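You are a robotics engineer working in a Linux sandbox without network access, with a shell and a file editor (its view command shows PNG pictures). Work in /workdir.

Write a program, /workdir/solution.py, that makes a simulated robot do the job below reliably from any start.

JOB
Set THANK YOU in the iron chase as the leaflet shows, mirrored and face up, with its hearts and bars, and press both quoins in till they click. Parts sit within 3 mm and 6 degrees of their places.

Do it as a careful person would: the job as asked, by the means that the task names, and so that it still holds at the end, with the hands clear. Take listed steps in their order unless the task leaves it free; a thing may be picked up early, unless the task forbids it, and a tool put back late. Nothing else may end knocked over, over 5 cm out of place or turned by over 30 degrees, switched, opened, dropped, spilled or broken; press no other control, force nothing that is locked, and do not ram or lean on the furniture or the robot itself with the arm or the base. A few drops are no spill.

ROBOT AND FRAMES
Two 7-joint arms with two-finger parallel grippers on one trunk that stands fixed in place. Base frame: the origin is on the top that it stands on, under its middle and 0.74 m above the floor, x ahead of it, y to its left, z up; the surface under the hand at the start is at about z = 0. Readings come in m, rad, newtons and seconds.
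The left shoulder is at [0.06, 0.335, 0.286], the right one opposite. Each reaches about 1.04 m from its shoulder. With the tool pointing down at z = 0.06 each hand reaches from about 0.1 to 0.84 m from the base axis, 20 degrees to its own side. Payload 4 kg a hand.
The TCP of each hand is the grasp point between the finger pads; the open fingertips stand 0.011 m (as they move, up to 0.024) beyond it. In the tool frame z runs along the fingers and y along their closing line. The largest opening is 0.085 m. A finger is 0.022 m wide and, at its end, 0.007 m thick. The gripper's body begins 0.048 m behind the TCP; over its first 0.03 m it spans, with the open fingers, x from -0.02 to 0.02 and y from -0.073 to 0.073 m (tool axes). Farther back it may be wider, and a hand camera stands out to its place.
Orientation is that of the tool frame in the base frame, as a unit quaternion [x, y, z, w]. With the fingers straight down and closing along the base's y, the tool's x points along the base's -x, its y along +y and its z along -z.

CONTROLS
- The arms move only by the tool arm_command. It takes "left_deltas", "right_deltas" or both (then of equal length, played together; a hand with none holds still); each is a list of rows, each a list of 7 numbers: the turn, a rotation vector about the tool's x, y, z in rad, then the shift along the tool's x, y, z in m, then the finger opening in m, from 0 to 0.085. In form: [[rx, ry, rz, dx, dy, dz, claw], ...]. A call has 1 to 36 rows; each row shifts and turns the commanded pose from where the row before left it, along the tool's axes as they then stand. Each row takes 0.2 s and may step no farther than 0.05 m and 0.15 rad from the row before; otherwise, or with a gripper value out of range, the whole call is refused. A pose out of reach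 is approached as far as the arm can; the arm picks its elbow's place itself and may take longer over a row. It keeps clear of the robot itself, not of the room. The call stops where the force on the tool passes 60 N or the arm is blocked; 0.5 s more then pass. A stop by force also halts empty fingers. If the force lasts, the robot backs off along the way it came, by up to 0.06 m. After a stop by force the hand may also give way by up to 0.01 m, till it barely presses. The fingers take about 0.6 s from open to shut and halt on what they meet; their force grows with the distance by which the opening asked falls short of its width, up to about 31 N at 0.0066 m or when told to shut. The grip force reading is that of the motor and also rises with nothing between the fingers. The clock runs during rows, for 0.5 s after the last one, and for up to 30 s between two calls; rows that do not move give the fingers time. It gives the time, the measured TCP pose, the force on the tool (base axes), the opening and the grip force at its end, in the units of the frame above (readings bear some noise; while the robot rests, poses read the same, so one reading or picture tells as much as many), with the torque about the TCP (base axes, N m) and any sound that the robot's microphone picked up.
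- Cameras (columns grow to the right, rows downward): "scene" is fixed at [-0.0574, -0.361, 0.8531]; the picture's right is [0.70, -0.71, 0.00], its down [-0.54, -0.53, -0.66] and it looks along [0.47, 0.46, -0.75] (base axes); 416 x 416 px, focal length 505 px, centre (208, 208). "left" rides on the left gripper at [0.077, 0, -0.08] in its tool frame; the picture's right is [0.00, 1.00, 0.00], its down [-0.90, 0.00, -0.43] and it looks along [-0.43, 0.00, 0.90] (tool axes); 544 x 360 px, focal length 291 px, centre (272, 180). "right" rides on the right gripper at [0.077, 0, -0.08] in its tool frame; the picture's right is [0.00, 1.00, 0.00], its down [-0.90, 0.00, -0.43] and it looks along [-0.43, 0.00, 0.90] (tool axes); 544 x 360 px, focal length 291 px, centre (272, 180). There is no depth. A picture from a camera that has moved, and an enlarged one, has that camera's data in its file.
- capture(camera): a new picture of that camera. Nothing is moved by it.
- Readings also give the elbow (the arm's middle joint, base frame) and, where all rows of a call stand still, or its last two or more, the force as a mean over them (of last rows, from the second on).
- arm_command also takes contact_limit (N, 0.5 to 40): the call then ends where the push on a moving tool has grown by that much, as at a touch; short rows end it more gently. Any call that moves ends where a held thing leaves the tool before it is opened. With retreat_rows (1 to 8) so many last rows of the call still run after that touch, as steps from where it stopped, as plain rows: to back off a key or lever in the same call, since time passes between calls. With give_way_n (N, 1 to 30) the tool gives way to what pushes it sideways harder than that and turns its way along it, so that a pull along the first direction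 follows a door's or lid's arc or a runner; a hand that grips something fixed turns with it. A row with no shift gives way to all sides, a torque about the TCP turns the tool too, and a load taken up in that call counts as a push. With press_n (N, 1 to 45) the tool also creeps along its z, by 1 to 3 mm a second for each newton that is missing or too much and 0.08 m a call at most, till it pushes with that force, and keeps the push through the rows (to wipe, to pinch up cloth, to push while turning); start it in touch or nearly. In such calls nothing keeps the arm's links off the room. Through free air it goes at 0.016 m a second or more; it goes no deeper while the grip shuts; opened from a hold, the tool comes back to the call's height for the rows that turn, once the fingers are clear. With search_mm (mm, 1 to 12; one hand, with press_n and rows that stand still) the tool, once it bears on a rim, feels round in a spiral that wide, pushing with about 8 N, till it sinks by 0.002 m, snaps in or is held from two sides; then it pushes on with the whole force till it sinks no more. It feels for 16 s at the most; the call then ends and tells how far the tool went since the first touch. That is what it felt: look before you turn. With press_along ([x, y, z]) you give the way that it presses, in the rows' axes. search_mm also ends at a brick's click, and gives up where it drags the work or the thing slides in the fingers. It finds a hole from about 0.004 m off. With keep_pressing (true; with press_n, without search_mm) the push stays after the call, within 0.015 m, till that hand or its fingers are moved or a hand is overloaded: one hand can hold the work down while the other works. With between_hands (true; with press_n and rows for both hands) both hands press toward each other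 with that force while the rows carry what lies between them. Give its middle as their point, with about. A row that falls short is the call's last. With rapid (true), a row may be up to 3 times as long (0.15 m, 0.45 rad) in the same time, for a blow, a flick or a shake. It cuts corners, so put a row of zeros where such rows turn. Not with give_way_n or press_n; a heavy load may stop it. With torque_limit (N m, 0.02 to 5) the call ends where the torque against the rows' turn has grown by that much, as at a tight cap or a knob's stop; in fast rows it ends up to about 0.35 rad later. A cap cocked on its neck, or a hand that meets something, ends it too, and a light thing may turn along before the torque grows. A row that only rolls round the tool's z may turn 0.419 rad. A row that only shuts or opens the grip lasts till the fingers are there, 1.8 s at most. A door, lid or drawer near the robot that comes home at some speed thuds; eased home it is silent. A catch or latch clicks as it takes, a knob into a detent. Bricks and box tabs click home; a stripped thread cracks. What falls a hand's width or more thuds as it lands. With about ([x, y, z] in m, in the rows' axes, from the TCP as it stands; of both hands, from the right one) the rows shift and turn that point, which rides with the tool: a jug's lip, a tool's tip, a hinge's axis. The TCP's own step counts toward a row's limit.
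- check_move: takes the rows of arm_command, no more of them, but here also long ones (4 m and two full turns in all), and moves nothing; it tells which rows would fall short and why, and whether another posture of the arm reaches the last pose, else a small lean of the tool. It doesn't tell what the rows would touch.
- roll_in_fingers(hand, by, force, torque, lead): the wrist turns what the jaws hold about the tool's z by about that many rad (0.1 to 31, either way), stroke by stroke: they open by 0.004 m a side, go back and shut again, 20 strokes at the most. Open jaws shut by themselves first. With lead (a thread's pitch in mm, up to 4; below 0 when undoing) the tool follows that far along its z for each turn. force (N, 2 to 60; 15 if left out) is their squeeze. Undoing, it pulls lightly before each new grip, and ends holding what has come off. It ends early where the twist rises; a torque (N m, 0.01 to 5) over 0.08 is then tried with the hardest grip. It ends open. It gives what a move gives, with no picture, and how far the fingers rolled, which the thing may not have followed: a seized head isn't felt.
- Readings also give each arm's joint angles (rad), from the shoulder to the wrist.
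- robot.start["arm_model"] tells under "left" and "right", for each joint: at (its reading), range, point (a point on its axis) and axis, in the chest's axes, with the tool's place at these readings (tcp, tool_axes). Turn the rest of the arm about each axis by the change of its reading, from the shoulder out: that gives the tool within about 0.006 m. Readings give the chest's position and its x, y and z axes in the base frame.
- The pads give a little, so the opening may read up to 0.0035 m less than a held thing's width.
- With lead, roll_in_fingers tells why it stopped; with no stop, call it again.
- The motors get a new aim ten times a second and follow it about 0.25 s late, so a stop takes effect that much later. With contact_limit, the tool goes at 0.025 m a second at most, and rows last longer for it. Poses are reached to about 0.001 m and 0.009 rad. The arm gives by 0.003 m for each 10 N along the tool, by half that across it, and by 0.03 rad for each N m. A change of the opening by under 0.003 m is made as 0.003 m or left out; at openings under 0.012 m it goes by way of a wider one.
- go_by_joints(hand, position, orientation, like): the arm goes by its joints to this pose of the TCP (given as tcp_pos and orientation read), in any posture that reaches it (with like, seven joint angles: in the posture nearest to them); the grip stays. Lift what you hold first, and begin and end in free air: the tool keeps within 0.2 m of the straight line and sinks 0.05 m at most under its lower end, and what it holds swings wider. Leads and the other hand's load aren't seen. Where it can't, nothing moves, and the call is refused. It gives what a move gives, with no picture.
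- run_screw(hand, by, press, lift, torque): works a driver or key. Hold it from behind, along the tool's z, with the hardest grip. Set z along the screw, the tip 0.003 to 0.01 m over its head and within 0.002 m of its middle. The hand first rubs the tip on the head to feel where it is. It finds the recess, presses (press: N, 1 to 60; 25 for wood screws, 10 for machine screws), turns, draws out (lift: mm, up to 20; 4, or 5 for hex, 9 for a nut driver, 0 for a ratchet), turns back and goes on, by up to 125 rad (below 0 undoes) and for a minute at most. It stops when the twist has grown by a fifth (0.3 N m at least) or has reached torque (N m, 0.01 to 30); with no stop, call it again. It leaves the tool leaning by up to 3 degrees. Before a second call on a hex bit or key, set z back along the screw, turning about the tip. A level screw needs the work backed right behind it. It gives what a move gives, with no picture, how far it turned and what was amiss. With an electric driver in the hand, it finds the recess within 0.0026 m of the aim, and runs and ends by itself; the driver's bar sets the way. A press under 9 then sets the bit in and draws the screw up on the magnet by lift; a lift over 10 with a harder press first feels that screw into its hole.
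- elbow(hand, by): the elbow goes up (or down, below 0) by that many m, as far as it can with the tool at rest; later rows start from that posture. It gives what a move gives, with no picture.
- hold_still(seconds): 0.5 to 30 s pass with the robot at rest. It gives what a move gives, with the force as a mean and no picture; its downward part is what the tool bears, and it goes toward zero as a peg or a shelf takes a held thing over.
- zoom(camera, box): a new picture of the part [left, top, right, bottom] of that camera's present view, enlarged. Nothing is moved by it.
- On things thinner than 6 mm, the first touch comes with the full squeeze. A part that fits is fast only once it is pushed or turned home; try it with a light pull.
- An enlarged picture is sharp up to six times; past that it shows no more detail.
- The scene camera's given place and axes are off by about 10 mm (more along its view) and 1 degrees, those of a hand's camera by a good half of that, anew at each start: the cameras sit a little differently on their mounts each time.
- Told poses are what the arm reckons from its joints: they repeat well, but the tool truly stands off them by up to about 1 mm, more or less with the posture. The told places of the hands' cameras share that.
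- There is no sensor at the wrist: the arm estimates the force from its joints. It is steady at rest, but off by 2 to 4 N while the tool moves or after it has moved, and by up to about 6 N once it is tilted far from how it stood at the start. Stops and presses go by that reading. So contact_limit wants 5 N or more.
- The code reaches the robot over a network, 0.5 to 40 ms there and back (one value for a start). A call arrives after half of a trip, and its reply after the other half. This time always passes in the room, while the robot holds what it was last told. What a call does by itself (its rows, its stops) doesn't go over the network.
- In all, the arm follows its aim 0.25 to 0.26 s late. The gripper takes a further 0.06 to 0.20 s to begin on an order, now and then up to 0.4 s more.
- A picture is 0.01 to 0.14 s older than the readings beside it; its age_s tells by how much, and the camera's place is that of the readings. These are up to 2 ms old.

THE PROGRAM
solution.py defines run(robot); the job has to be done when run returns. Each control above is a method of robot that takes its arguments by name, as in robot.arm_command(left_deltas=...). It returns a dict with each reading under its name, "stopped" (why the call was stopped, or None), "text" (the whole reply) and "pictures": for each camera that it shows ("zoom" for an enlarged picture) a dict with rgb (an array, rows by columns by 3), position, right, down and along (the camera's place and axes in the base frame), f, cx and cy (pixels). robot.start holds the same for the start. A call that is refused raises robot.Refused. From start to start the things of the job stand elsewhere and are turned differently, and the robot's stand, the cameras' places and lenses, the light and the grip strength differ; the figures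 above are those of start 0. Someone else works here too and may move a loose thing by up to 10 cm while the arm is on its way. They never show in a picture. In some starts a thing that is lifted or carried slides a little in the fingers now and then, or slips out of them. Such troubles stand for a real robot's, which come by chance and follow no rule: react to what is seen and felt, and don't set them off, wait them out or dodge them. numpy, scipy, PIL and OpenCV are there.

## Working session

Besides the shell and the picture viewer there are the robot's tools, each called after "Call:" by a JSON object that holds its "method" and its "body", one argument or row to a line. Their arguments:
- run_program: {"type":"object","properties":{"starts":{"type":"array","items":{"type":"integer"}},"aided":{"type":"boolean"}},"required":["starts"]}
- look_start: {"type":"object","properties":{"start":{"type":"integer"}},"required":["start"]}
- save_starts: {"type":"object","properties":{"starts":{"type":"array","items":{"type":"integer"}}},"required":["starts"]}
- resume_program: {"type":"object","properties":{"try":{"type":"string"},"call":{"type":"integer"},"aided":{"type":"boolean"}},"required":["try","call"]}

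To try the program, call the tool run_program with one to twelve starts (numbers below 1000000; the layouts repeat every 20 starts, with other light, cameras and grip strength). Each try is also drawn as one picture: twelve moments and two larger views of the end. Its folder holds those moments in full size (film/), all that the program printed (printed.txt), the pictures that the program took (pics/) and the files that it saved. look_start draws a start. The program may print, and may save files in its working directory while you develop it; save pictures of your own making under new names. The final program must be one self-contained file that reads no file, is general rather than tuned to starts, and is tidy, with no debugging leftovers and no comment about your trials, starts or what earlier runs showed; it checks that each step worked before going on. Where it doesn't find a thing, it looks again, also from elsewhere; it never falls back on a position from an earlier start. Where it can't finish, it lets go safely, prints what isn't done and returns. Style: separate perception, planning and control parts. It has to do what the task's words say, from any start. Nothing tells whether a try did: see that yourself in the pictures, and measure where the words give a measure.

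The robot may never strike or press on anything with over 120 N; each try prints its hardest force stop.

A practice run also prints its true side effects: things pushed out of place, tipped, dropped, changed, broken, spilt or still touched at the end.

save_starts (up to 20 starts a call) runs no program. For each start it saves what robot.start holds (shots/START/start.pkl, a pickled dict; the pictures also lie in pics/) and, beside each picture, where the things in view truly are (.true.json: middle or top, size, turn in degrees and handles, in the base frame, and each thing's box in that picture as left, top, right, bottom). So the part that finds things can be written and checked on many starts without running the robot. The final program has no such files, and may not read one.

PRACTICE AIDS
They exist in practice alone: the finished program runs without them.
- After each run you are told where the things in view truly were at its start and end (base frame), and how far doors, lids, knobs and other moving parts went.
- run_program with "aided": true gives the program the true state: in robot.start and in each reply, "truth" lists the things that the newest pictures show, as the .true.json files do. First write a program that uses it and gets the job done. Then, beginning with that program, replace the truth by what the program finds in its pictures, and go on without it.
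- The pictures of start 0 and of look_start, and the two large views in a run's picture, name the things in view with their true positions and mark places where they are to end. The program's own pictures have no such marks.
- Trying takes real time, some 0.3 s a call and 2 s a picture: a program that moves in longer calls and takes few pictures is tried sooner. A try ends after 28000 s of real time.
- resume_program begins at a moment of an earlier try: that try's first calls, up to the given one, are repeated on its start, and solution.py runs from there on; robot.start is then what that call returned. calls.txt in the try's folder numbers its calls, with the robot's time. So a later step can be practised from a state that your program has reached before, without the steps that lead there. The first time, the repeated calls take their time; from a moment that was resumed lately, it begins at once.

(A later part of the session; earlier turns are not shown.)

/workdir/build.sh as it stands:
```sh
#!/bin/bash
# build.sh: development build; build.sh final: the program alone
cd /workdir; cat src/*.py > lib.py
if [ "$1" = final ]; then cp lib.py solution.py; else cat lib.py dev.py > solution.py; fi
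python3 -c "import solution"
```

```bash
cd /workdir && cat src/e_plan.py src/f_control.py
```

```text
# ================================================================ planning: the scene, reach and routes

DOWN = np.diag([-1.0, 1.0, -1.0])
UPPER_ARM, FOREARM, LINK = 0.421, 0.314, 0.09
HOVER = 0.05                    # the hand comes down on everything from this far above it
ROW_TURN = 0.135                # rad a row
SLACK = 0.06                    # rad that a chosen pose leaves to every joint


def column(foot, radius, height):
    """Four boxes that together make an eight-sided column."""
    half = np.array([radius, radius * np.tan(np.pi / 8)])
    return [box_between((*-half, 0), (*half, height), foot.turned(spin(k * np.pi / 4))) for k in range(4)]


class Scene:
    """What is known to stand on the table."""

    def __init__(self, shoulders):
        self.robot = [box_between((-0.022, -0.022, 0), (0.022, 0.022, 0.9), Pose(AXES[0] * 0.008, turn([0, -0.15, 0]))),
                      box_between((-0.1, -0.036, 0), (0.082, 0.036, 0.095)), *column(level(0, 0, 0), 0.06, 0.06),
                      *(box for shoulder in shoulders for box in column(level(*shoulder[:2], 0), 0.052, 0.2))]
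        self.chase = self.leaflet = None
        self.parts, self.filled, self.views = [], {}, []

    @property
    def leaflet_box(self):
        return box_between((*-LEAFLET / 2, -0.09), (*LEAFLET / 2, 0), self.leaflet)

    @property
    def screens(self):
        return [self.leaflet_box, *self.robot] if self.leaflet else []

    def obstacles(self, but=None, floor=0.0):
        """All that the hand must keep off. Till the leaflet is found, that is everything ahead below its height."""
        boxes = [box_between((-2, -2, -1), (2, 2, floor)), *self.robot]
        if not self.leaflet:
            boxes += [box_between((0.25, -2, 0), (2, 2, LEAFLET[1] * np.sin(LEAFLET_SLOPE) + 0.01)),
                      box_between((-2, -2, 0), (2, 2, 0.12))]
        else:
            inner, outer = CHASE_INSIDE / 2, CHASE_INSIDE / 2 + WALL
            boxes += [self.leaflet_box.grown(8 * MM),
                      box_between((-2, 0.16, 0), (2, 1, 1), level(*self.leaflet.p[:2], 0, self.leaflet.yaw)),
                      box_between((*-CHASE_PLATE / 2, -FLOOR), (*CHASE_PLATE / 2, 0), self.chase)]
            boxes += [box_between((*side * low, 0), (*side * outer, WALL_HEIGHT), self.chase) for side in (-1, 1)
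                      for low in (np.array([inner[0], -outer[1]]), np.array([-outer[0], inner[1]]))]
        return Solid.of(boxes + [part.box for part in self.parts + list(self.filled.values()) if part is not but])

    def floors_at(self, point):
        """The heights at which a part may rest there."""
        return [FLOOR] if np.all(np.abs(self.chase.into(point)[:2]) < CHASE_PLATE / 2) else [0.0, TRAY_FLOOR]

    def home_of(self, slot, part):
        """The slot's pose; of a symmetric part's two, the one that it is nearer to."""
        home = self.chase @ slot.pose
        return home.turned(spin(np.pi)) if part.kind.symmetric and home.R[:, 0] @ part.pose.R[:, 0] < 0 else home

    def misfit(self, slot, part):
        """How the part lies off its slot: the offset in the chase's axes, and the angle."""
        home = self.home_of(slot, part)
        return (part.pose.p - home.p) @ self.chase.R, home.angle_to(part.pose)

    def best_for(self, slot):
        """The loose part to work on for this slot, if one is known."""
        home = self.chase @ slot.pose
        return max((part for part in self.parts if part.kind is slot.kind), default=None,
                   key=lambda part: min(part.sure, 0.8) - 0.2 * home.apart(part.pose))

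    def update(self, old, new):
        self.parts = [part for part in self.parts if part is not old] + [new] * (new is not None)
        return new


def tool_axes(yaw, pitch=0.0):
    """Fingers down, turned about the upright and then leant about their closing line."""
    return spin(yaw) @ DOWN @ turn([0, pitch, 0])


def lean_and_yaw(tool):
    axis = np.cross(UP, -tool.R[:, 2])
    lean = unit(axis) * np.arctan2(length(axis), -tool.R[2, 2])
    return lean, Pose(tool.p, turn(-lean) @ tool.R @ DOWN).yaw


@lru_cache
def hand_boxes(opening):
    return finger_boxes(opening) + linkage_boxes(opening) + HAND_BODY


def link_between(a, b):
    along = unit(b - a)
    across = unit(np.cross(UP, along))
    return Box(Pose((a + b) / 2, np.array([along, across, np.cross(along, across)]).T), np.array([length(b - a), LINK, LINK]))


@dataclass(frozen=True, eq=False)
class Limb:
    """An arm with its elbow up, as far as planning needs it."""
    side: str
    shoulder: np.ndarray

    @property
    def outward(self):
        return np.sign(self.shoulder[1])

    def posture(self, tool):
        """The elbow, the wrist, the joints' angles, and how far (rad) these are from their limits."""
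        wrist = tool.out([0, 0, -WRIST])
        reach = wrist - self.shoulder
        span = np.clip(length(reach), 0.2, UPPER_ARM + FOREARM - MM)
        ahead = unit(reach * [1, 1, 0])
        stoop = (np.arccos(unit(reach)[2])
                 - np.arccos((UPPER_ARM ** 2 + span ** 2 - FOREARM ** 2) / (2 * UPPER_ARM * span)))
        elbow = self.shoulder + UPPER_ARM * (np.sin(stoop) * ahead + np.cos(stoop) * UP)
        flex = np.arccos((span ** 2 - UPPER_ARM ** 2 - FOREARM ** 2) / (2 * UPPER_ARM * FOREARM))
        hinge = np.cross(unit(wrist - elbow), tool.R[:, 2])
        bend = np.arccos(np.clip(unit(wrist - elbow) @ tool.R[:, 2], -1, 1))
        twist = np.arctan2(hinge @ tool.R[:, 0], -hinge @ tool.R[:, 1])
        slack = min(stoop - 0.05, flex - 0.45, 2.45 - flex, 2.05 - bend, hinge @ np.cross(UP, ahead) - 0.08,
                    2.8 - abs(twist))
        bearing = np.arctan2(ahead[1], ahead[0])
        return elbow, wrist, [-self.outward * bearing, stoop, 0.0, flex, 0.0, bend, -self.outward * twist], slack

    def slack(self, tool):
        return self.posture(tool)[3]

    def awkwardness(self, tool):
        _, _, joints, slack = self.posture(tool)
        return 0.1 * abs(joints[6] - 1) + 2 * max(0.25 - slack, 0)

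    def room(self, tool, hand, obstacles):
        """How far the hand (a solid in the tool's axes) and the links stay from the obstacles."""
        elbow, wrist, _, _ = self.posture(tool)
        links = Solid.of([link_between(self.shoulder, elbow), link_between(elbow, wrist)])
        return min(hand.at(tool).gap(obstacles), links.gap(obstacles))

    def room_down_to(self, tool, opening, obstacles):
        """The same on the way straight down to the pose; below zero if that is out of reach."""
        poses = [tool.shifted(UP * rise) for rise in (0, HOVER, 0.01, 0.022)]
        if min(self.slack(pose) for pose in poses[:2]) < SLACK:
            return -1.0
        hand = Solid.of(hand_boxes(opening))
        room = self.room(tool, hand, obstacles)
        return min(room, *(hand.at(pose).gap(obstacles) for pose in poses[1:])) if room > 0 else room

    @property
    def rest_pose(self):
        return Pose(self.shoulder * [1, 1, 0] + [0.37, 0.1 * self.outward, 0.33], tool_axes(self.outward * np.pi / 2))


def glide(start, goal, stride, via=None, long_way=False):
    """The poses, a row apart, from start to goal. The tool leans and turns evenly on the way."""
    (lean0, yaw0), (lean1, yaw1) = lean_and_yaw(start), lean_and_yaw(goal)
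    swing = wrap(yaw1 - yaw0)
    swing -= long_way * np.sign(swing) * 2 * np.pi
    points = np.array([start.p, goal.p] if via is None else [start.p, via, goal.p])
    runs = np.r_[0, np.cumsum(length(np.diff(points, axis=0)) + 1e-9)]
    count = int(max(runs[-1] / stride, np.hypot(swing, length(lean1 - lean0)) / ROW_TURN)) + 1
    return [Pose(np.array([np.interp(share * runs[-1], runs, column) for column in points.T]),
                 turn(lean0 + share * (lean1 - lean0)) @ spin(yaw0 + share * swing) @ DOWN)
            for share in np.arange(1, count + 1) / count]


def plan_route(limb, start, goal, hand, obstacles, stride):
    """The shortest of a few ways that stays in reach and clear of the obstacles; or None."""
    least_slack = min(limb.slack(start) - 0.02, limb.slack(goal) - 0.02, 0.0)
    least_room = min(0.8 * limb.room(start, hand, obstacles) - MM, 0.8 * limb.room(goal, hand, obstacles), 6 * MM)
    height = max(start.p[2], goal.p[2])
    vias = product(np.arange(0.15, 0.6, 0.1), np.arange(-0.55, 0.6, 0.1), (height, height + 0.08))
    vias = sorted(map(np.array, vias), key=lambda via: length(via - start.p) + length(via - goal.p))
    for via, long_way in product([None] + vias[:60], (False, True)):
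        path = glide(start, goal, stride, via, long_way)
        if (all(limb.slack(pose) > least_slack for pose in path)
                and all(limb.room(pose, hand, obstacles) > least_room for pose in path)):
            return path
    return None


def viewpoints(limb, scene, target, distance, yaw, slant, raised):
    """Tool poses whose camera sees the target, so many rad above the picture's middle; those most as wished first."""
    obstacles, hand = scene.obstacles(), Solid.of(hand_boxes(OPEN))
    changes = product(np.radians(np.arange(-150, 181, 30)), (0, -0.15, 0.15, 0.3, 0.45, -0.3), (1, 0.85, 1.2))
    for swing, nod, scale in sorted(changes, key=lambda c: 0.5 * abs(c[0]) + 2 * abs(c[1]) + 2 * abs(c[2] - 1)):
        axes = tool_axes(yaw + swing, LENS_TILT - raised - slant - nod)
        tool = Pose(target - axes @ LENS.out(turn([raised, 0, 0]) @ UP * distance * scale), axes)
        if (limb.slack(tool) > SLACK and limb.room(tool, hand, obstacles) > 0.015
                and not any(screen.hides(tool.out(LENS.p), target) for screen in scene.screens)):
            yield tool


# ================================================================ planning: grips, transfers and pushes

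LEANS = np.radians([0, *range(10, 61, 10), *range(-10, -61, -10)])
LEAST_ROOM = 0.3 * MM


@dataclass(frozen=True)
class Method:
    """How a kind of part is brought to its slot. Lengths are in mm."""
    across: int                 # the part's axis along which the fingers close
    tips: float                 # the fingertips' height above its foot
    set_off: tuple = (0, 0)     # where it is set down, seen from its slot: the fingers need that room
    along: float = 0            # how far to the right of its middle it is taken
    push_tips: float = 0        # the fingertips' height when they push it home; a quoin isn't pushed


def method_for(kind):
    return {LONG_BAR: Method(1, 5, (16, -5), 48, 9.5), SIDE_BAR: Method(1, 7, (7, -9), 0, 9.5),
            BRASS_QUOIN: Method(0, 13), STEEL_QUOIN: Method(1, 13)}.get(kind, Method(1, 10, (5, -11), 0, 7.5))


@dataclass(frozen=True, eq=False)
class Pick:
    limb: Limb
    tool: Pose
    width: float                # of the part between the fingers
    opening: float              # with which they come down
    cost: float


@dataclass(frozen=True, eq=False)
class Transfer:
    pick: Pick
    target: Pose                # of the part
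    cost: float
    final: bool = False         # into the chase, not to a place on the way


def gripping(part, across, sign, lean, tips, along):
    """The tool closed on that axis of the part, its tips' middle at that height and that far to the side."""
    closing = sign * part.pose.R[:, across]
    sideways = unit(np.cross(part.pose.R[:, across], UP))
    axes = np.array([-sign * sideways, closing, np.cross(-sign * sideways, closing)]).T @ turn([0, lean, 0])
    middle = part.pose.at_height(part.foot + tips).p + along * sideways
    return Pose(middle - axes[:, 2] * tip_reach(part.kind.size[across]), axes)


def shortfall(room, wished):
    return max(1 - room / wished, 0)


def plan_picks(hands, scene, part, grips):
    """The ways to take the part with these grips (cost, axis, tool). Hands: each limb with its tool's pose."""
    obstacles = scene.obstacles(part, min(part.foot, TRAY_FLOOR))
    for (limb, (now, surcharge)), (cost, across, tool) in product(hands.items(), grips):
        width = part.kind.size[across]
        for spare in (16 * MM, 9 * MM, 5 * MM):
            opening = round(min(width + spare, OPEN), 4)
            room = limb.room_down_to(tool, opening, obstacles)
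            if room > 2 * MM or room == -1:
                break
        if room > LEAST_ROOM:
            cost += (surcharge + limb.awkwardness(tool) + shortfall(room, 4 * MM) + shortfall(spare, 16 * MM)
                     + 0.05 * now.angle_to(tool))
            yield Pick(limb, tool, width, opening, cost)


def upright_grips(part, across, tips, alongs):
    """Grips on a part that stays the way up that it is. On a tray the fingertips keep above its rim."""
    top = part.box.corners[:, 2].max() - part.foot - (RELIEF if part.kind.face else 0)
    if part.foot > TRAY_FLOOR / 2 or part.kind.face:
        tips = max(tips, TRAY_RIM + MM - part.foot)
    for sign, lean, rise, (shift, along) in product((1, -1), LEANS, np.arange(0, 7, 2) * MM, alongs):
        height = tips + rise + 0.25 * PAD * abs(np.sin(lean))
        if height - PAD / 2 * abs(np.sin(lean)) < top - 4 * MM and height < top - 2 * MM:
            cost = 3 * abs(lean) + 0.15 * (rise + abs(shift)) / MM
            yield cost, across, gripping(part, across, sign, lean, height, along + shift)


def setting_cost(limb, tool, width, obstacles):
    """What it costs to set a part down with the tool there and let go; infinite where that can't be done."""
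    room = limb.room_down_to(tool, round(width + 4 * MM, 4), obstacles)
    return limb.awkwardness(tool) + shortfall(room, 1.5 * MM) if room > LEAST_ROOM else np.inf


def direct_transfers(hands, scene, part, slot):
    """The ways to bring the part to its slot with one grip."""
    method, obstacles = method_for(part.kind), scene.obstacles(part)
    target = scene.chase @ slot.pose.shifted(np.r_[method.set_off, 0] * MM)
    for end in (1, -1) if part.kind.symmetric else (1,):
        goal = target.turned(spin(np.pi * (end < 0)))
        alongs = [(shift * MM, end * method.along * MM) for shift in (0, -3, 3)]
        grips = list(upright_grips(part, method.across, method.tips * MM, alongs))
        for pick in plan_picks(hands, scene, part, grips):
            cost = setting_cost(pick.limb, goal @ part.pose.inverse() @ pick.tool, pick.width, obstacles)
            if cost < np.inf:
                yield Transfer(pick, goal, pick.cost + cost, final=True)


def free_spots(scene, part):
    """Places of bare, even ground with room for the part and the hand; the handiest first."""
    radius, obstacles = length(part.kind.size[:2]) / 2 + 0.025, scene.obstacles(part, -0.05)
    space = Solid.of(column(level(0, 0, 0), radius, 0.15))
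    spots = [level(x, y, 0) for x in np.arange(0.12, 0.56, 0.03) for y in np.arange(-0.42, 0.43, 0.03)]
    rated = sorted((spot.apart(scene.chase) + 0.3 * spot.apart(part.pose) - 3 * room, k) for k, spot in enumerate(spots)
                   if (room := space.at(spot).gap(obstacles, 0.06)) > 0)
    chosen = []
    for _, k in rated:
        if all(spots[k].apart(other) > 0.05 for other in chosen) and is_bare(scene.views, spots[k], radius, scene.screens):
            chosen.append(spots[k])
            yield spots[k]


def staging_transfers(hands, scene, part):
    """The ways to bring the part to a free spot, where it can be taken anew."""
    kind, grips = part.kind, []
    for across in (axis for axis in (0, 1) if kind.size[axis] < OPEN - 8 * MM):
        play = max(kind.size[1 - across] / 2 - 12 * MM, 5 * MM)
        alongs = [(share * 3 * MM, share * (play - 3 * MM)) for share in (0, -1, 1)]
        grips += upright_grips(part, across, min(method_for(kind).tips, 10) * MM, alongs)
    picks = sorted(plan_picks(hands, scene, part, grips), key=lambda pick: pick.cost)[:12]
    obstacles = scene.obstacles(part)
    for rank, spot in enumerate(islice(free_spots(scene, part), 6)):
        for pick, swing in product(picks, np.radians([0, 45, -45, 90, -90, 180])):
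            goal = level(*spot.p[:2], kind.size[2] / 2, scene.chase.yaw + swing)
            tool = goal @ part.pose.inverse() @ pick.tool
            cost = pick.cost + setting_cost(pick.limb, tool, pick.width, obstacles) + 0.1 * rank + 0.1 * abs(swing)
            if cost < np.inf:
                yield Transfer(pick, goal, cost + 4 + 3 * shortfall(pick.limb.slack(tool), 0.3))


def plan_transfers(hands, scene, part, slot):
    """The ways to bring the part on toward its slot, the best first. Without a slot it is laid aside."""
    if slot:
        yield from sorted(direct_transfers(hands, scene, part, slot), key=lambda transfer: transfer.cost)[:8]
    yield from sorted(staging_transfers(hands, scene, part), key=lambda transfer: transfer.cost)[:8]


@dataclass(frozen=True, eq=False)
class Push:
    """A stroke of the shut fingertips, how far they draw back after it, and where it leaves the part."""
    start: Pose
    end: Pose
    clear: Pose
    moved: Part


def plan_push(limb, now, scene, part, slot, axis):
    """The best stroke that drives the part to the far wall (axis 1) or the left one (axis 0); or None."""
    way, side = scene.chase.R[:, axis] * (2 * axis - 1), scene.chase.R[:, 1 - axis]
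    tips, obstacles = method_for(part.kind).push_tips * MM, scene.obstacles(part)
    home, thick = scene.home_of(slot, part), tips + TIP_LENGTH < part.kind.size[2]
    back, home_back = (min(Part(part.kind, pose).box.corners @ way) for pose in (part.pose, home))
    options = []
    for quarter, shift, run_up in product(range(4), (0, -3, 3, -6, 6), (3, 1.5)):
        lead = (FINGER if thick else TIP) if quarter % 2 != axis else PAD / 2
        middle = Pose(part.pose.p + side * shift * MM, tool_axes(scene.chase.yaw + quarter * np.pi / 2))
        middle = middle.at_height(FLOOR + tips + tip_reach(0))
        start, stop = (middle.shifted(way * (face - lead - middle.p @ way)) for face in (back - run_up * MM, home_back))
        room = limb.room_down_to(start, 0.0, obstacles)
        if room > LEAST_ROOM:
            room = min(room, Solid.of(hand_boxes(0.0)).at(stop).gap(obstacles) + MM)
            cost = (2 * shortfall(room, 2.5 * MM) + 0.04 * abs(shift) + 0.3 * (run_up < 3) + 0.2 * now.angle_to(start)
                    + limb.awkwardness(start))
            options.append((cost, start, stop.shifted(way * 2.5 * MM), stop.shifted(way * -run_up * MM)))
    if not options:
        return None
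    moved = Pose(part.pose.p + way * ((home.p - part.pose.p) @ way), home.R)
    return Push(*min(options, key=lambda option: option[0])[1:], part.at(moved))


# ================================================================ control

MOST_ROWS = 36
SWIFT, CARRYING, CAREFUL, FEELING = 0.04, 0.025, 0.012, 0.003       # m a row


class Trouble(Exception):
    """A step did not go as planned."""


class Arm:
    """One arm: it follows lists of poses, grips, and takes pictures."""

    def __init__(self, robot, side):
        self.robot, self.side, self.camera = robot, side, Camera()
        self.limb = Limb(side, np.r_[robot.start["arm_model"][side]["point"][0][:2], robot.start["chest position"][2]])
        self.datum = level(0, 0, 0)         # takes the arm's own reckoning to the frame that both arms share
        self.opening, self.clicks = OPEN, 0
        self.held = None                    # the part in the fingers, with its pose in the tool's axes
        self.note(robot.start)
        self.first_view = self.view_of(robot.start["pictures"][side])

    def note(self, reply):
        axes = Rotation.from_quat(reply[self.side + "_orientation"]).as_matrix()
        self.reckoned = Pose(np.array(reply[self.side + "_tcp_pos"]), axes)
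        self.width = reply[self.side + "_gripper_width"]
        self.joints = reply[self.side + "_joint angles"]
        self.stopped = reply.get("stopped")
        self.clicks += any(sound in str(reply.get("heard")) for sound in ("snap", "click"))

    @property
    def pose(self):
        return self.datum @ self.reckoned

    @property
    def load(self):
        """The held part where it is now."""
        return self.held.at(self.pose @ self.held.pose)

    @property
    def solid(self):
        return Solid.of(hand_boxes(round(self.width, 3)) + ([self.held.box] if self.held else []))

    @property
    def gripping(self):
        """Whether something keeps the fingers from closing as far as they were told."""
        return self.width > self.opening + 4 * MM

    @property
    def wound_up(self):
        """Whether the elbow has strayed so far from upright that the arm would soon meet its joints' ends."""
        return self.joints[1] < 0.05 or abs(self.joints[2]) > 1.4

    def rows(self, poses):
        return [np.round([*rotvec_of(a.R.T @ b.R), *a.into(b.p), self.opening], 7).tolist()
                for a, b in zip([self.pose] + poses, poses)]

    def run(self, poses, **options):
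        """Sends the rows for these poses, and one that lets the arm settle."""
        rows = self.rows(poses + poses[-1:])
        for first in range(0, len(rows), MOST_ROWS):
            self.note(self.robot.arm_command(**{self.side + "_deltas": rows[first:first + MOST_ROWS]}, **options))
            if self.stopped:
                break

    def can_follow(self, *paths):
        """Whether the robot itself finds these lists of poses in reach, one after the other."""
        poses = [pose for path in paths for pose in path[::-(len(path) // 15 + 1)][::-1]]
        try:
            return "every row is in reach" in self.robot.check_move(**{self.side + "_deltas": self.rows(poses)})["text"]
        except self.robot.Refused:
            return False

    def follow(self, poses):
        self.run(poses)
        if self.stopped or length(self.pose.p - poses[-1].p) > 8 * MM or self.pose.angle_to(poses[-1]) > 0.05:
            raise Trouble(self.stopped or f"the {self.side} arm fell short")

    def move(self, goal, stride=CAREFUL):
        self.follow(glide(self.pose, goal, stride))

    def feel(self, goal, limit, slack=2.5 * MM, stride=FEELING):
        """Goes toward the goal till the tool meets something. Gives how far from the goal that was, or zero.

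        The force reading wanders, so a stop more than the slack short counts only if a second go gets no farther.
        """
        short = np.inf
        while True:
            self.run(glide(self.pose, goal, stride), contact_limit=limit)
            before, short = short, length(self.pose.p - goal.p) if self.stopped else 0.0
            if short < slack or before - short < 2 * MM:
                return short

    def unwind(self, goal):
        """Goes to the goal by the joints, and arrives with the elbow upright."""
        own = self.datum.inverse() @ goal
        try:
            self.note(self.robot.go_by_joints(hand=self.side, position=own.p.tolist(), like=self.limb.posture(goal)[2],
                                              orientation=Rotation.from_matrix(own.R).as_quat().tolist()))
        except self.robot.Refused:
            self.move(goal, SWIFT)

    def set_fingers(self, opening):
        if opening != self.opening:
            self.opening = opening
            self.run([self.pose])

    def view_of(self, picture):
        return View(picture, self.camera, self.pose, self.width, self.datum)

    def look(self):
        return self.view_of(self.robot.capture(camera=self.side)["pictures"][self.side])

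    def look_at(self, box, margin):
        """An enlarged picture of the box and that much round it."""
        size = self.first_view.size
        lens = self.pose @ self.first_view.tool.inverse() @ self.first_view.pose
        pixels = np.clip(self.first_view.project(box.grown(margin).corners, lens), 0, size)
        span = size * np.clip(np.max(np.ptp(pixels, axis=0) / size), 1 / 6, 1)
        corner = np.clip((pixels.min(0) + pixels.max(0) - span) / 2, 0, size - span)
        reply = self.robot.zoom(camera=self.side, box=[*corner.tolist(), *(corner + span).tolist()])
        return self.view_of(reply["pictures"]["zoom"])
```

```bash
cd /workdir && cat src/g_job.py dev.py
```

```text
# ================================================================ the job

SURE = 0.62                     # a part counts as seen from here on
CARRY_HEIGHT = 0.042            # of a held part's foot: just over everything that lies about
IN_PLACE, NEARLY = (1.3 * MM, np.radians(2.5)), (2 * MM, np.radians(4))
TRIES = 10
CALIBRATION = [(1.0, 0.2, 0.1, 0.28), (0.3, 0.1, 0, 0.17), (1.6, 0.4, 0, 0.17), (3.1, 0.1, 0, 0.17), (4.4, 0.2, 0, 0.17),
               (4.2, 0.3, -0.08, 0.28), (2.4, 0.0, -0.1, 0.28)]         # yaw, slant, aim off to the side, distance
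SURVEY = [(0.14, 0.1), (0.38, 0.12), (0.55, 0.32), (0.33, 0.3), (0.42, 0.48), (0.16, 0.5)]
SECOND_SURVEY = [(0.26, 0.02), (0.44, 0.02), (0.44, 0.24), (0.64, 0.4), (0.5, 0.58), (0.28, 0.58), (0.05, 0.54),
                 (0.26, 0.4), (0.22, 0.2), (0.04, 0.17)]


class Job:
    def __init__(self, robot):
        self.arms = [Arm(robot, side) for side in ("left", "right")]
        self.scene = Scene([arm.limb.shoulder for arm in self.arms])
        self.arm = self.arms[0]         # the one at work; the other is at rest
        self.locked = set()
        self.last_seen = None           # where the part at work was last known to be

    # ---------------------------------------------------------------- getting about

    def route_to(self, goal, but=None):
        arm, obstacles = self.arm, self.scene.obstacles(but)
        return plan_route(arm.limb, arm.pose, goal, arm.solid, obstacles, CARRYING if arm.held else SWIFT)

    def go(self, goal):
        path = self.route_to(goal)
        if not path:
            raise Trouble("no clear way")
        self.arm.follow(path)

    def use(self, limb):
        """Takes this arm into use, once the other is out of its way."""
        if limb is not self.arm.limb:
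            self.rest()
            self.arm = next(arm for arm in self.arms if arm.limb is limb)
        return self.arm

    def rest(self):
        arm = self.arm
        self.go(arm.limb.rest_pose)
        if arm.wound_up:
            arm.unwind(arm.limb.rest_pose)

    def hands(self):
        """For each limb: where its tool is, and what it costs to change over to it."""
        return {arm.limb: (arm.pose, 0.0 if arm is self.arm else 0.6) for arm in self.arms}

    def face(self, target, distance, yaw=None, slant=0.0, raised=0.0):
        """Points the working arm's camera at the target. Gives whether it could."""
        yaw = lean_and_yaw(self.arm.pose)[1] if yaw is None else yaw
        for tool in islice(viewpoints(self.arm.limb, self.scene, target, distance, yaw, slant, raised), 4):
            path = self.route_to(tool)
            if path and self.arm.can_follow(path):
                self.arm.follow(path)
                return True
        return False

    # ---------------------------------------------------------------- looking round

    def prepare(self):
        """Finds the chase and the leaflet, calibrates both cameras on the chase and takes stock of the parts."""
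        for arm in sorted(self.arms, key=lambda arm: -arm.limb.outward * arm.pose.p[1]):
            arm.move(arm.pose.at_height(max(arm.pose.p[2], arm.limb.rest_pose.p[2])), SWIFT)
            arm.unwind(arm.limb.rest_pose)
        self.find_fixtures()
        for arm in self.arms:
            self.use(arm.limb)
            self.calibrate_camera()
        for arm in self.arms[::-1]:
            self.use(arm.limb)
            for x, y in SURVEY:
                self.scan(np.array([x, y * arm.limb.outward, 0]), 0.33)

    def find_fixtures(self):
        scene, views = self.scene, [arm.first_view for arm in self.arms]
        for x, y in ((0.36, 0.03), (0.42, -0.1), (0.4, 0.12), (0.3, -0.1), (0.45, 0.0), (0.3, 0.05)):
            if self.face(np.array([x, y, 0]), 0.42, np.pi / 2, 0.15):
                views.append(self.arm.look())
                scene.chase = scene.chase or find_chase(views[-1])
                if scene.chase and len(views) > 3:
                    scene.leaflet = find_leaflet(views, scene.chase)
                    if scene.leaflet:
                        return
        raise Trouble("the chase or the leaflet was not found")

    def calibrate_camera(self):
        arm, scene, views = self.arm, self.scene, []
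        for attempt in range(3):
            for yaw, slant, aside, distance in CALIBRATION:
                yaw = arm.limb.outward * (yaw + 0.3 * attempt)
                if self.face(scene.chase.p + spin(yaw) @ [0, aside, 0], distance + 0.02 * attempt, yaw, slant, 0.1):
                    views.append(arm.look())
            arm.camera.white = neutral_colour(views)
            chase = calibrate(arm.camera, views, scene.chase)
            if chase:
                if arm is self.arms[0]:
                    scene.chase = chase
                arm.datum = scene.chase @ chase.inverse()
                return
        raise Trouble(f"the {arm.side} camera could not be calibrated")

    def scan(self, target, distance, yaw=None):
        """Looks at the table round the target and adds the parts that are new."""
        scene = self.scene
        if not self.face(target, distance, self.arm.limb.outward * np.pi / 2 if yaw is None else yaw):
            return
        wide, close_looks = self.arm.look(), []
        scene.views.append(wide)
        for guess in guess_parts(wide, scene.screens):
            guess = slid_to(guess, wide, np.mean(scene.floors_at(guess.pose.p)))
            if any(overlap(guess, part) for part in [p for p in scene.parts if p.sure > 0.8] + [*scene.filled.values()]):
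                continue
            if not guess.kind.face and fit_part(guess, [wide], (4, 2.5, 1.5)).sure < 0.45:
                continue
            close = next((view for view in close_looks if view.share_of(guess.box.grown(6 * MM).corners) == 1), None)
            if not close:
                close_looks.append(close := self.arm.look_at(guess.box, 0.025))
            part = examine(guess, close)
            rivals = [other for other in scene.parts if overlap(part, other)]
            if part.sure > max([SURE] + [rival.sure for rival in rivals]):
                scene.parts = [other for other in scene.parts if other not in rivals] + [part]

    def search(self, slot, around):
        """Looks for the slot's part: first where it was last known, then over the whole table."""
        places = [] if around is None else [(around * [1, 1, 0], 0.24, yaw) for yaw in (None, np.pi)]
        places += [(np.array([x, side * y, 0]), 0.28, None) for side in (1, -1) for x, y in SECOND_SURVEY]
        for target, distance, yaw in places:
            if target[1] * self.arm.limb.outward < -0.12:
                self.use(next(arm.limb for arm in self.arms if arm is not self.arm))
            self.arm.set_fingers(OPEN)
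            self.scan(target, distance, yaw)
            if self.scene.best_for(slot):
                return
        raise Trouble("it was not found")

    def look_before_taking(self, part, pick):
        """Brings the hand over the part, seeing it from two sides on the way. Gives the part as it is now."""
        arm, hover, views = self.use(pick.limb), pick.tool.shifted(UP * HOVER), []
        arm.set_fingers(pick.opening)
        asides = [hover.shifted(hover.R[:, 1] * side * 0.055 + UP * 0.015) for side in (1, -1)]
        asides = [pose for pose in asides if arm.limb.slack(pose) > 0
                  and arm.limb.room(pose, arm.solid, self.scene.obstacles()) > 0.01]
        for pose in sorted(asides, key=arm.pose.apart)[:1] + [hover]:
            self.go(pose)
            views.append(arm.look_at(part.box, 0.012))
        seen = locate(part, views, self.scene.floors_at(part.pose.p))
        if seen.sure < SURE:
            self.scene.update(part, None)
            raise Trouble("it is not where it was")
        return self.scene.update(part, seen)

    def inspect(self):
        """Looks into the chase and notes how its parts stand. One that two looks don't show no longer counts."""
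        scene, unseen = self.scene, set(self.scene.filled)
        for swing in (0, 1.6):
            if not self.face(scene.chase.p, 0.27, lean_and_yaw(self.arm.pose)[1] + swing, raised=0.22):
                raise Trouble("no view of the chase")
            view = self.arm.look_at(Box(scene.chase, np.r_[CHASE_INSIDE + 2 * WALL, 0]), 0.004)
            for slot, part in zip(list(scene.filled), see_in_chase(list(scene.filled.values()), view, scene.chase)):
                if slot in unseen and part.sure > 0.5:
                    scene.filled[slot] = part
                    unseen.remove(slot)
            if not unseen:
                return
        for slot in unseen:
            self.last_seen = scene.filled.pop(slot).pose.p

    # ---------------------------------------------------------------- moving parts

    def choose_transfer(self, part, slot):
        """The best transfer for which there is a way, and which the robot itself finds in reach."""
        for plan in plan_transfers(self.hands(), self.scene, part, slot):
            arm, tool = self.use(plan.pick.limb), plan.pick.tool
            held = part.at(tool.inverse() @ part.pose)
            lifted, over = (part.at(pose).resting_at(CARRY_HEIGHT).pose @ held.pose.inverse()
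                            for pose in (part.pose, plan.target))
            approach = self.route_to(tool.shifted(UP * HOVER))
            loaded = Solid.of([*hand_boxes(round(plan.pick.width, 3)), held.box])
            carry = approach and plan_route(arm.limb, lifted, over, loaded, self.scene.obstacles(part), SWIFT)
            if carry and arm.can_follow(approach, [tool, lifted], carry, [plan.target @ held.pose.inverse()]):
                return plan
        raise Trouble("no way to take it")

    def take(self, part, pick):
        arm = self.arm
        arm.set_fingers(pick.opening)
        arm.move(pick.tool.shifted(UP * 0.022))
        if arm.feel(pick.tool, 8.0) > 2.5 * MM:
            raise Trouble("the fingers met something on their way down")
        arm.set_fingers(max(pick.width - 0.012, 0.0))
        if not -3.5 * MM < arm.width - pick.width < 1.5 * MM:
            arm.set_fingers(pick.opening)
            raise Trouble("the grip missed")
        arm.held = part.at(arm.pose.inverse() @ part.pose)
        self.scene.update(part, None)

    def check_hold(self):
        """Makes sure that the part is still held, and measures how it sits in the fingers."""
        arm = self.arm
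        if not arm.gripping:
            raise Trouble("it slipped out")
        seen = see_held(arm.load, arm.look_at(arm.load.box, 0.008))
        if seen.sure > SURE:
            arm.held = seen.at(arm.pose.inverse() @ seen.pose)

    def tool_for(self, target):
        return target @ self.arm.held.pose.inverse()

    def carry_over(self, target):
        arm = self.arm
        arm.move(arm.pose.shifted(UP * (CARRY_HEIGHT - arm.load.foot)))
        self.go(self.tool_for(arm.held.at(target).resting_at(CARRY_HEIGHT).pose))
        self.check_hold()

    def set_down(self, target):
        """Lowers the held part till it rests, and lets go. A quoin that meets its lane's rim is tried a little aside."""
        arm, across = self.arm, target.R[:, np.argmin(self.arm.held.kind.size[:2])]
        arm.move(self.tool_for(target).shifted(UP * 0.025))
        for shift in (0, 1.3, -1.3, 2.6, -2.6) if arm.held.kind.slotted else (0,):
            place = target.shifted(across * shift * MM)
            tool = self.tool_for(place)
            if shift:
                arm.follow([arm.pose.shifted(UP * 4 * MM), tool.at_height(arm.pose.p[2] + 4 * MM)])
            if arm.feel(tool.shifted(UP * -4 * MM), 6.0, 7.5 * MM) < 11 * MM:
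                return self.let_go(place)
        raise Trouble("it met something on its way down")

    def let_go(self, place):
        arm = self.arm
        if not arm.gripping:
            raise Trouble("it slipped out")
        part, arm.held, self.last_seen = arm.held.at(place), None, place.p
        arm.set_fingers(arm.width + 5 * MM)
        arm.move(arm.pose.shifted(UP * 0.03))
        return self.scene.update(None, part)

    def transfer(self, part, slot):
        """Takes the part and sets it down at its slot, or at a free spot. Gives the part if it is now at the slot."""
        plan, kind, self.last_seen = self.choose_transfer(part, slot), part.kind, part.pose.p
        for _ in range(3):
            part = self.look_before_taking(part, plan.pick)
            if part.kind is not kind:
                raise Trouble(f"it is the {part.kind.name}")
            plan = self.choose_transfer(part, slot)
            if plan.pick.limb is self.arm.limb and self.arm.pose.angle_to(plan.pick.tool) < 0.25:
                break
        self.go(plan.pick.tool.shifted(UP * HOVER))
        self.take(part, plan.pick)
        try:
            self.carry_over(plan.target)
            part = self.set_down(plan.target)
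        except Trouble:
            if self.arm.held and self.arm.gripping:
                self.carry_over(part.pose)
                self.set_down(part.pose)
            raise
        return part if plan.final else None

    def push_home(self, slot):
        """Pushes the slot's part against what lies beyond it, then against what lies to its left."""
        arm, scene = self.arm, self.scene
        for axis in (1, 0):
            part = scene.filled[slot]
            offset, angle = scene.misfit(slot, part)
            wanted = offset[axis] * (1 - 2 * axis) > 0.8 * MM or angle > IN_PLACE[1]
            push = wanted and plan_push(arm.limb, arm.pose, scene, part, slot, axis)
            if push:
                above = push.start.at_height(FLOOR + 0.03 + tip_reach(0))
                arm.set_fingers(0.0)
                self.go(above)
                if arm.feel(push.start, 8.0) < 2.5 * MM:
                    arm.feel(push.end, 5.0, 4.5 * MM)
                    scene.filled[slot] = push.moved
                    arm.move(push.clear, FEELING)
                arm.move(arm.pose.at_height(above.p[2]))

    # ---------------------------------------------------------------- the steps

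    def astray(self, limits):
        """The slots whose parts are off by more than this distance or angle. A quoin has play along its lane."""
        misfits = {slot: self.scene.misfit(slot, part) for slot, part in self.scene.filled.items()}
        return [slot for slot, (offset, angle) in misfits.items()
                if length(offset[:2]) > limits[0] + slot.kind.slotted * MM or angle > limits[1] + slot.kind.slotted * 0.02]

    def pack(self):
        """Pushes what stands in the chase home and looks, till all is in place. What won't go has to come out again."""
        for limits in (IN_PLACE, IN_PLACE, NEARLY, NEARLY):
            for slot in self.astray(limits)[::-1]:
                if not slot.kind.slotted:
                    self.push_home(slot)
            self.inspect()
            if not self.astray(limits):
                return
        for slot in self.astray(NEARLY):
            self.scene.update(None, self.scene.filled.pop(slot))

    def advance(self, slot):
        """One try at filling the slot. Parts of later steps, which would be in the way, are first laid aside."""
        scene = self.scene
        later = [other for other in FORME[FORME.index(slot):] if other in scene.filled]
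        if later:
            self.transfer(scene.update(None, scene.filled.pop(later[-1])), None)
            return
        if not scene.best_for(slot):
            self.search(slot, self.last_seen)
        part = scene.best_for(slot)
        if part.kind.slotted or not self.at_its_slot(part, slot):
            part = self.transfer(part, slot)
        if part:
            scene.update(part, None)
            scene.filled[slot] = part
            self.pack()

    def at_its_slot(self, part, slot):
        offset, angle = self.scene.misfit(slot, part)
        return 2 * MM < offset[0] < 0.022 and -0.016 < offset[1] < 0 and abs(offset[2]) < 3 * MM and angle < 0.3

    def recover(self):
        """After a trouble: notes where a held part was lost, and gets the hand clear."""
        arm = self.arm
        if arm.held and arm.gripping:
            arm.feel(arm.pose.shifted(UP * -(arm.load.foot + 4 * MM)), 6.0)
            self.let_go(arm.load.pose)
        elif arm.held:
            self.last_seen, arm.held = arm.pose.p, None
        arm.run(glide(arm.pose, arm.pose.at_height(max(arm.pose.p[2], CARRY_HEIGHT + 0.04)), CAREFUL))

    def lock(self, slot):
        """Presses the slot's quoin down with the shut fingertips till it clicks."""
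        arm, quoin, clicks = self.arm, self.scene.filled[slot], self.arm.clicks
        middle = quoin.pose.at_height(FLOOR + slot.kind.size[2] + tip_reach(0)).p
        tops = [Pose(middle, tool_axes(self.scene.chase.yaw + quarter * np.pi / 2)) for quarter in range(4)]
        top = min(tops, key=lambda top: 0.2 * arm.pose.angle_to(top) + arm.limb.awkwardness(top)
                  + 10 * (arm.limb.room_down_to(top, 0.0, self.scene.obstacles(quoin)) < MM))
        arm.set_fingers(0.0)
        self.go(top.shifted(UP * 0.02))
        for force in (22, 30, 38):
            arm.move(top.shifted(UP * 5 * MM))
            arm.feel(top.shifted(UP * -0.02), force, 0.022, 2 * MM)
            if arm.clicks > clicks:
                self.locked.add(slot)
                break
        arm.move(top.shifted(UP * 0.03))

    def undone(self):
        """The steps that are left, each as its slot and what has to be done."""
        return ([(slot, self.advance) for slot in FORME if slot not in self.scene.filled]
                + [(slot, self.lock) for slot in FORME if slot.kind.slotted and slot not in self.locked])

    def work(self):
        self.prepare()
        tries = Counter()
        while self.undone():
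            step = slot, action = self.undone()[0]
            tries[step] += 1
            if tries[step] > TRIES:
                raise Trouble(f"the {slot.kind.name} would not go in")
            try:
                action(slot)
            except Trouble as trouble:
                print(f"{slot.kind.name}: {trouble}")
                self.recover()
        self.inspect()
        self.rest()


def run(robot):
    job = Job(robot)
    try:
        job.work()
    except Trouble as trouble:
        print(f"Not done: {trouble}.")


# ---------------- development logging (not part of the final program)
import pickle as _pk, time as _tm, traceback as _tb
np.set_printoptions(precision=1,suppress=True,linewidth=200)
_NAMES={'heart block':BLOCKS['heart'],'long bar':LONG_BAR,'side bar':SIDE_BAR,'long brass quoin':BRASS_QUOIN,'short steel quoin':STEEL_QUOIN}
_NAMES.update({f'letter {k.lower()} block':v for k,v in BLOCKS.items()})
class _D: n=0;t=0;truth=[];log=[];job=None;depth=0
class _Robot:
    def __init__(s,r): s.r=r;s.start=r.start;s.Refused=r.Refused
    def __getattr__(s,k):
        def f(**a):
            r=getattr(s.r,k)(**a);_D.n+=1;_D.t=r.get('time',_D.t)
            if 'left_contact_force' in r: _D.force=lambda side,r=r:np.array(r[side+'_contact_force'])
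            if k in('capture','zoom'): _D.truth=r.get('truth') or [];_D.pic=getattr(_D,'pic',-1)+1
            if r.get('stopped') and 'changed by as much' not in r['stopped']: _p('STOP',r['stopped'][:90])
            if k=='arm_command' and not r.get('stopped') and ('short' in r['text'] or 'reach' in r['text']): _p('SHORT',r['text'][:160].replace('\n',' '))
            if r.get('heard'): _p('HEARD',r['heard'])
            if k=='check_move' and 'every row is' not in r['text']: _p('CHECK',r['text'][r['text'].find('('):][:70])
            return r
        return f
def _p(*a): print(f'[{_D.n} {_D.t:.0f}s]',*a)
def _pose(p): return (p.p,p.R)
def _ser(x):
    if isinstance(x,Part): return ('Part',x.kind.name,_pose(x.pose),x.sure)
    if isinstance(x,Pose): return ('Pose',_pose(x))
    if isinstance(x,View): return ('View',getattr(x,'pic',None),_pose(x.told),_pose(x.camera.mount),x.camera.white,_pose(x.tool),x.opening,x.f,x.centre,getattr(x,'truth',[]))
    if isinstance(x,Box): return ('Box',_pose(x.pose),x.size)
    if isinstance(x,Kind): return ('Kind',x.name)
    if isinstance(x,(list,tuple)): return [_ser(a) for a in x]
    if isinstance(x,Camera): return None
    return x
def _err(part,truth=None):
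    T=[t for t in (truth or _D.truth) if t['name'] in _NAMES]
    if not T: return ''
    t=min(T,key=lambda t:length(np.array(t['centre'])-part.pose.p));k=_NAMES[t['name']]
    e=(part.box.pose.p-t['centre'])*1e3
    if length(e)>20: return 'NOTHING THERE'
    dy=np.degrees(wrap(part.pose.yaw-np.radians(t['yaw']+(90 if k is SIDE_BAR else 0)),np.pi if k.symmetric else 2*np.pi))
    return ('' if k is part.kind else 'TRULY '+k.name+' ')+f"err {e} {dy:.1f} tilt {t['tilt']}"
def _d(part): return f'{part.kind.name} {part.sure:.2f} {(part.pose.p*1e3).round()}' if part else 'None'
def _hook(name,after=None):
    old=globals()[name]
    def f(*a,**k):
        _D.depth+=1
        try: r=old(*a,**k)
        finally: _D.depth-=1
        if not _D.depth:
            _D.log.append((name,_D.n,_ser(a),_ser(r)))
            if after: after(a,r)
        return r
    globals()[name]=f
def _method(cls,name,after):
    old=getattr(cls,name)
    def f(s,*a,**k):
        r=old(s,*a,**k);after(s,a,r);return r
    setattr(cls,name,f)
def _tag(s,a,v): v.pic=getattr(_D,'pic','000_'+s.side);v.truth=_D.truth
_method(Arm,'view_of',_tag)
_hook('guess_parts');_hook('examine')
_hook('locate',lambda a,r:_p('  locate',_d(r),_err(r)))
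_hook('see_held',lambda a,r:_p('  held',f'{r.sure:.2f}','moved',(r.pose.p-a[0].pose.p)@a[1].tool.R*1e3,f'{np.degrees(r.pose.angle_to(a[0].pose)):.1f}',_err(r)))
_sic=see_in_chase
def see_in_chase(*a): return list(_sic(*a))
_hook('see_in_chase',lambda a,r:_p('  chase',len(r),r[-1].kind.name,'least %.2f'%min(p.sure for p in r),'worst %.1f'%max(min(length((p.pose.p-(a[2]@s.pose).p)[:2]) for s in FORME if s.kind is p.kind)*1e3 for p in r),_err(r[-1])))
_hook('calibrate',lambda a,r:_p('calibrate',len(a[1]),r and (r.p*1e3,round(np.degrees(r.yaw),2)),a[0].mount.p*1e3))
for _n in ('see_fallen','guess_fallen'):
    if _n in globals(): _hook(_n,lambda a,r,n=_n:_p('  '+n,[(_d(p),round(np.degrees(p.pose.tilt)),_err(p)) for p in (r if isinstance(r,list) else [r]) if p]))
def _inv(s,a,r):
    _p('stock',len(s.scene.parts),'; '.join(f'{p.kind.name} {p.sure:.2f}'+('' if p.sure>0.8 else f' {(p.pose.p*1e3).round()}') for p in sorted(s.scene.parts,key=lambda p:p.kind.name)))
_method(Job,'prepare',_inv)
_method(Job,'choose_transfer',lambda s,a,r:_p('  plan',r.pick.limb.side,'final' if r.final else f'STAGE {r.target.p*1e3}',f'c{r.cost:.1f} lean {np.degrees(length(lean_and_yaw(r.pick.tool)[0])):.0f}','q',np.array(s.arm.joints)))
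_method(Job,'lock',lambda s,a,r:_p('LOCK',a[0].kind.name,a[0] in s.locked))
_method(Job,'push_home',lambda s,a,r:_p('    push',a[0].kind.name))
_method(Job,'search',lambda s,a,r:_p('searched',_d(s.scene.best_for(a[0]))))
_method(Arm,'feel',lambda s,a,r:_p(f'    feel {r*1e3:.1f}',(s.pose.p-a[0].p)*1e3,'F',_D.force(s.side)))
_method(Arm,'unwind',lambda s,a,r:_p('unwind',s.side))
_run=run
def run(robot):
    t0=_tm.process_time()
    try: _run(_Robot(robot))
    except Exception: print(_tb.format_exc()[-1500:])
    _pk.dump(_D.log,open('log.pkl','wb'));_p('END cpu %.0f'%(_tm.process_time()-t0))
    print('\n'*40+'.')
```

```bash
cd /workdir && ./build.sh
```

```text
(no output)
```

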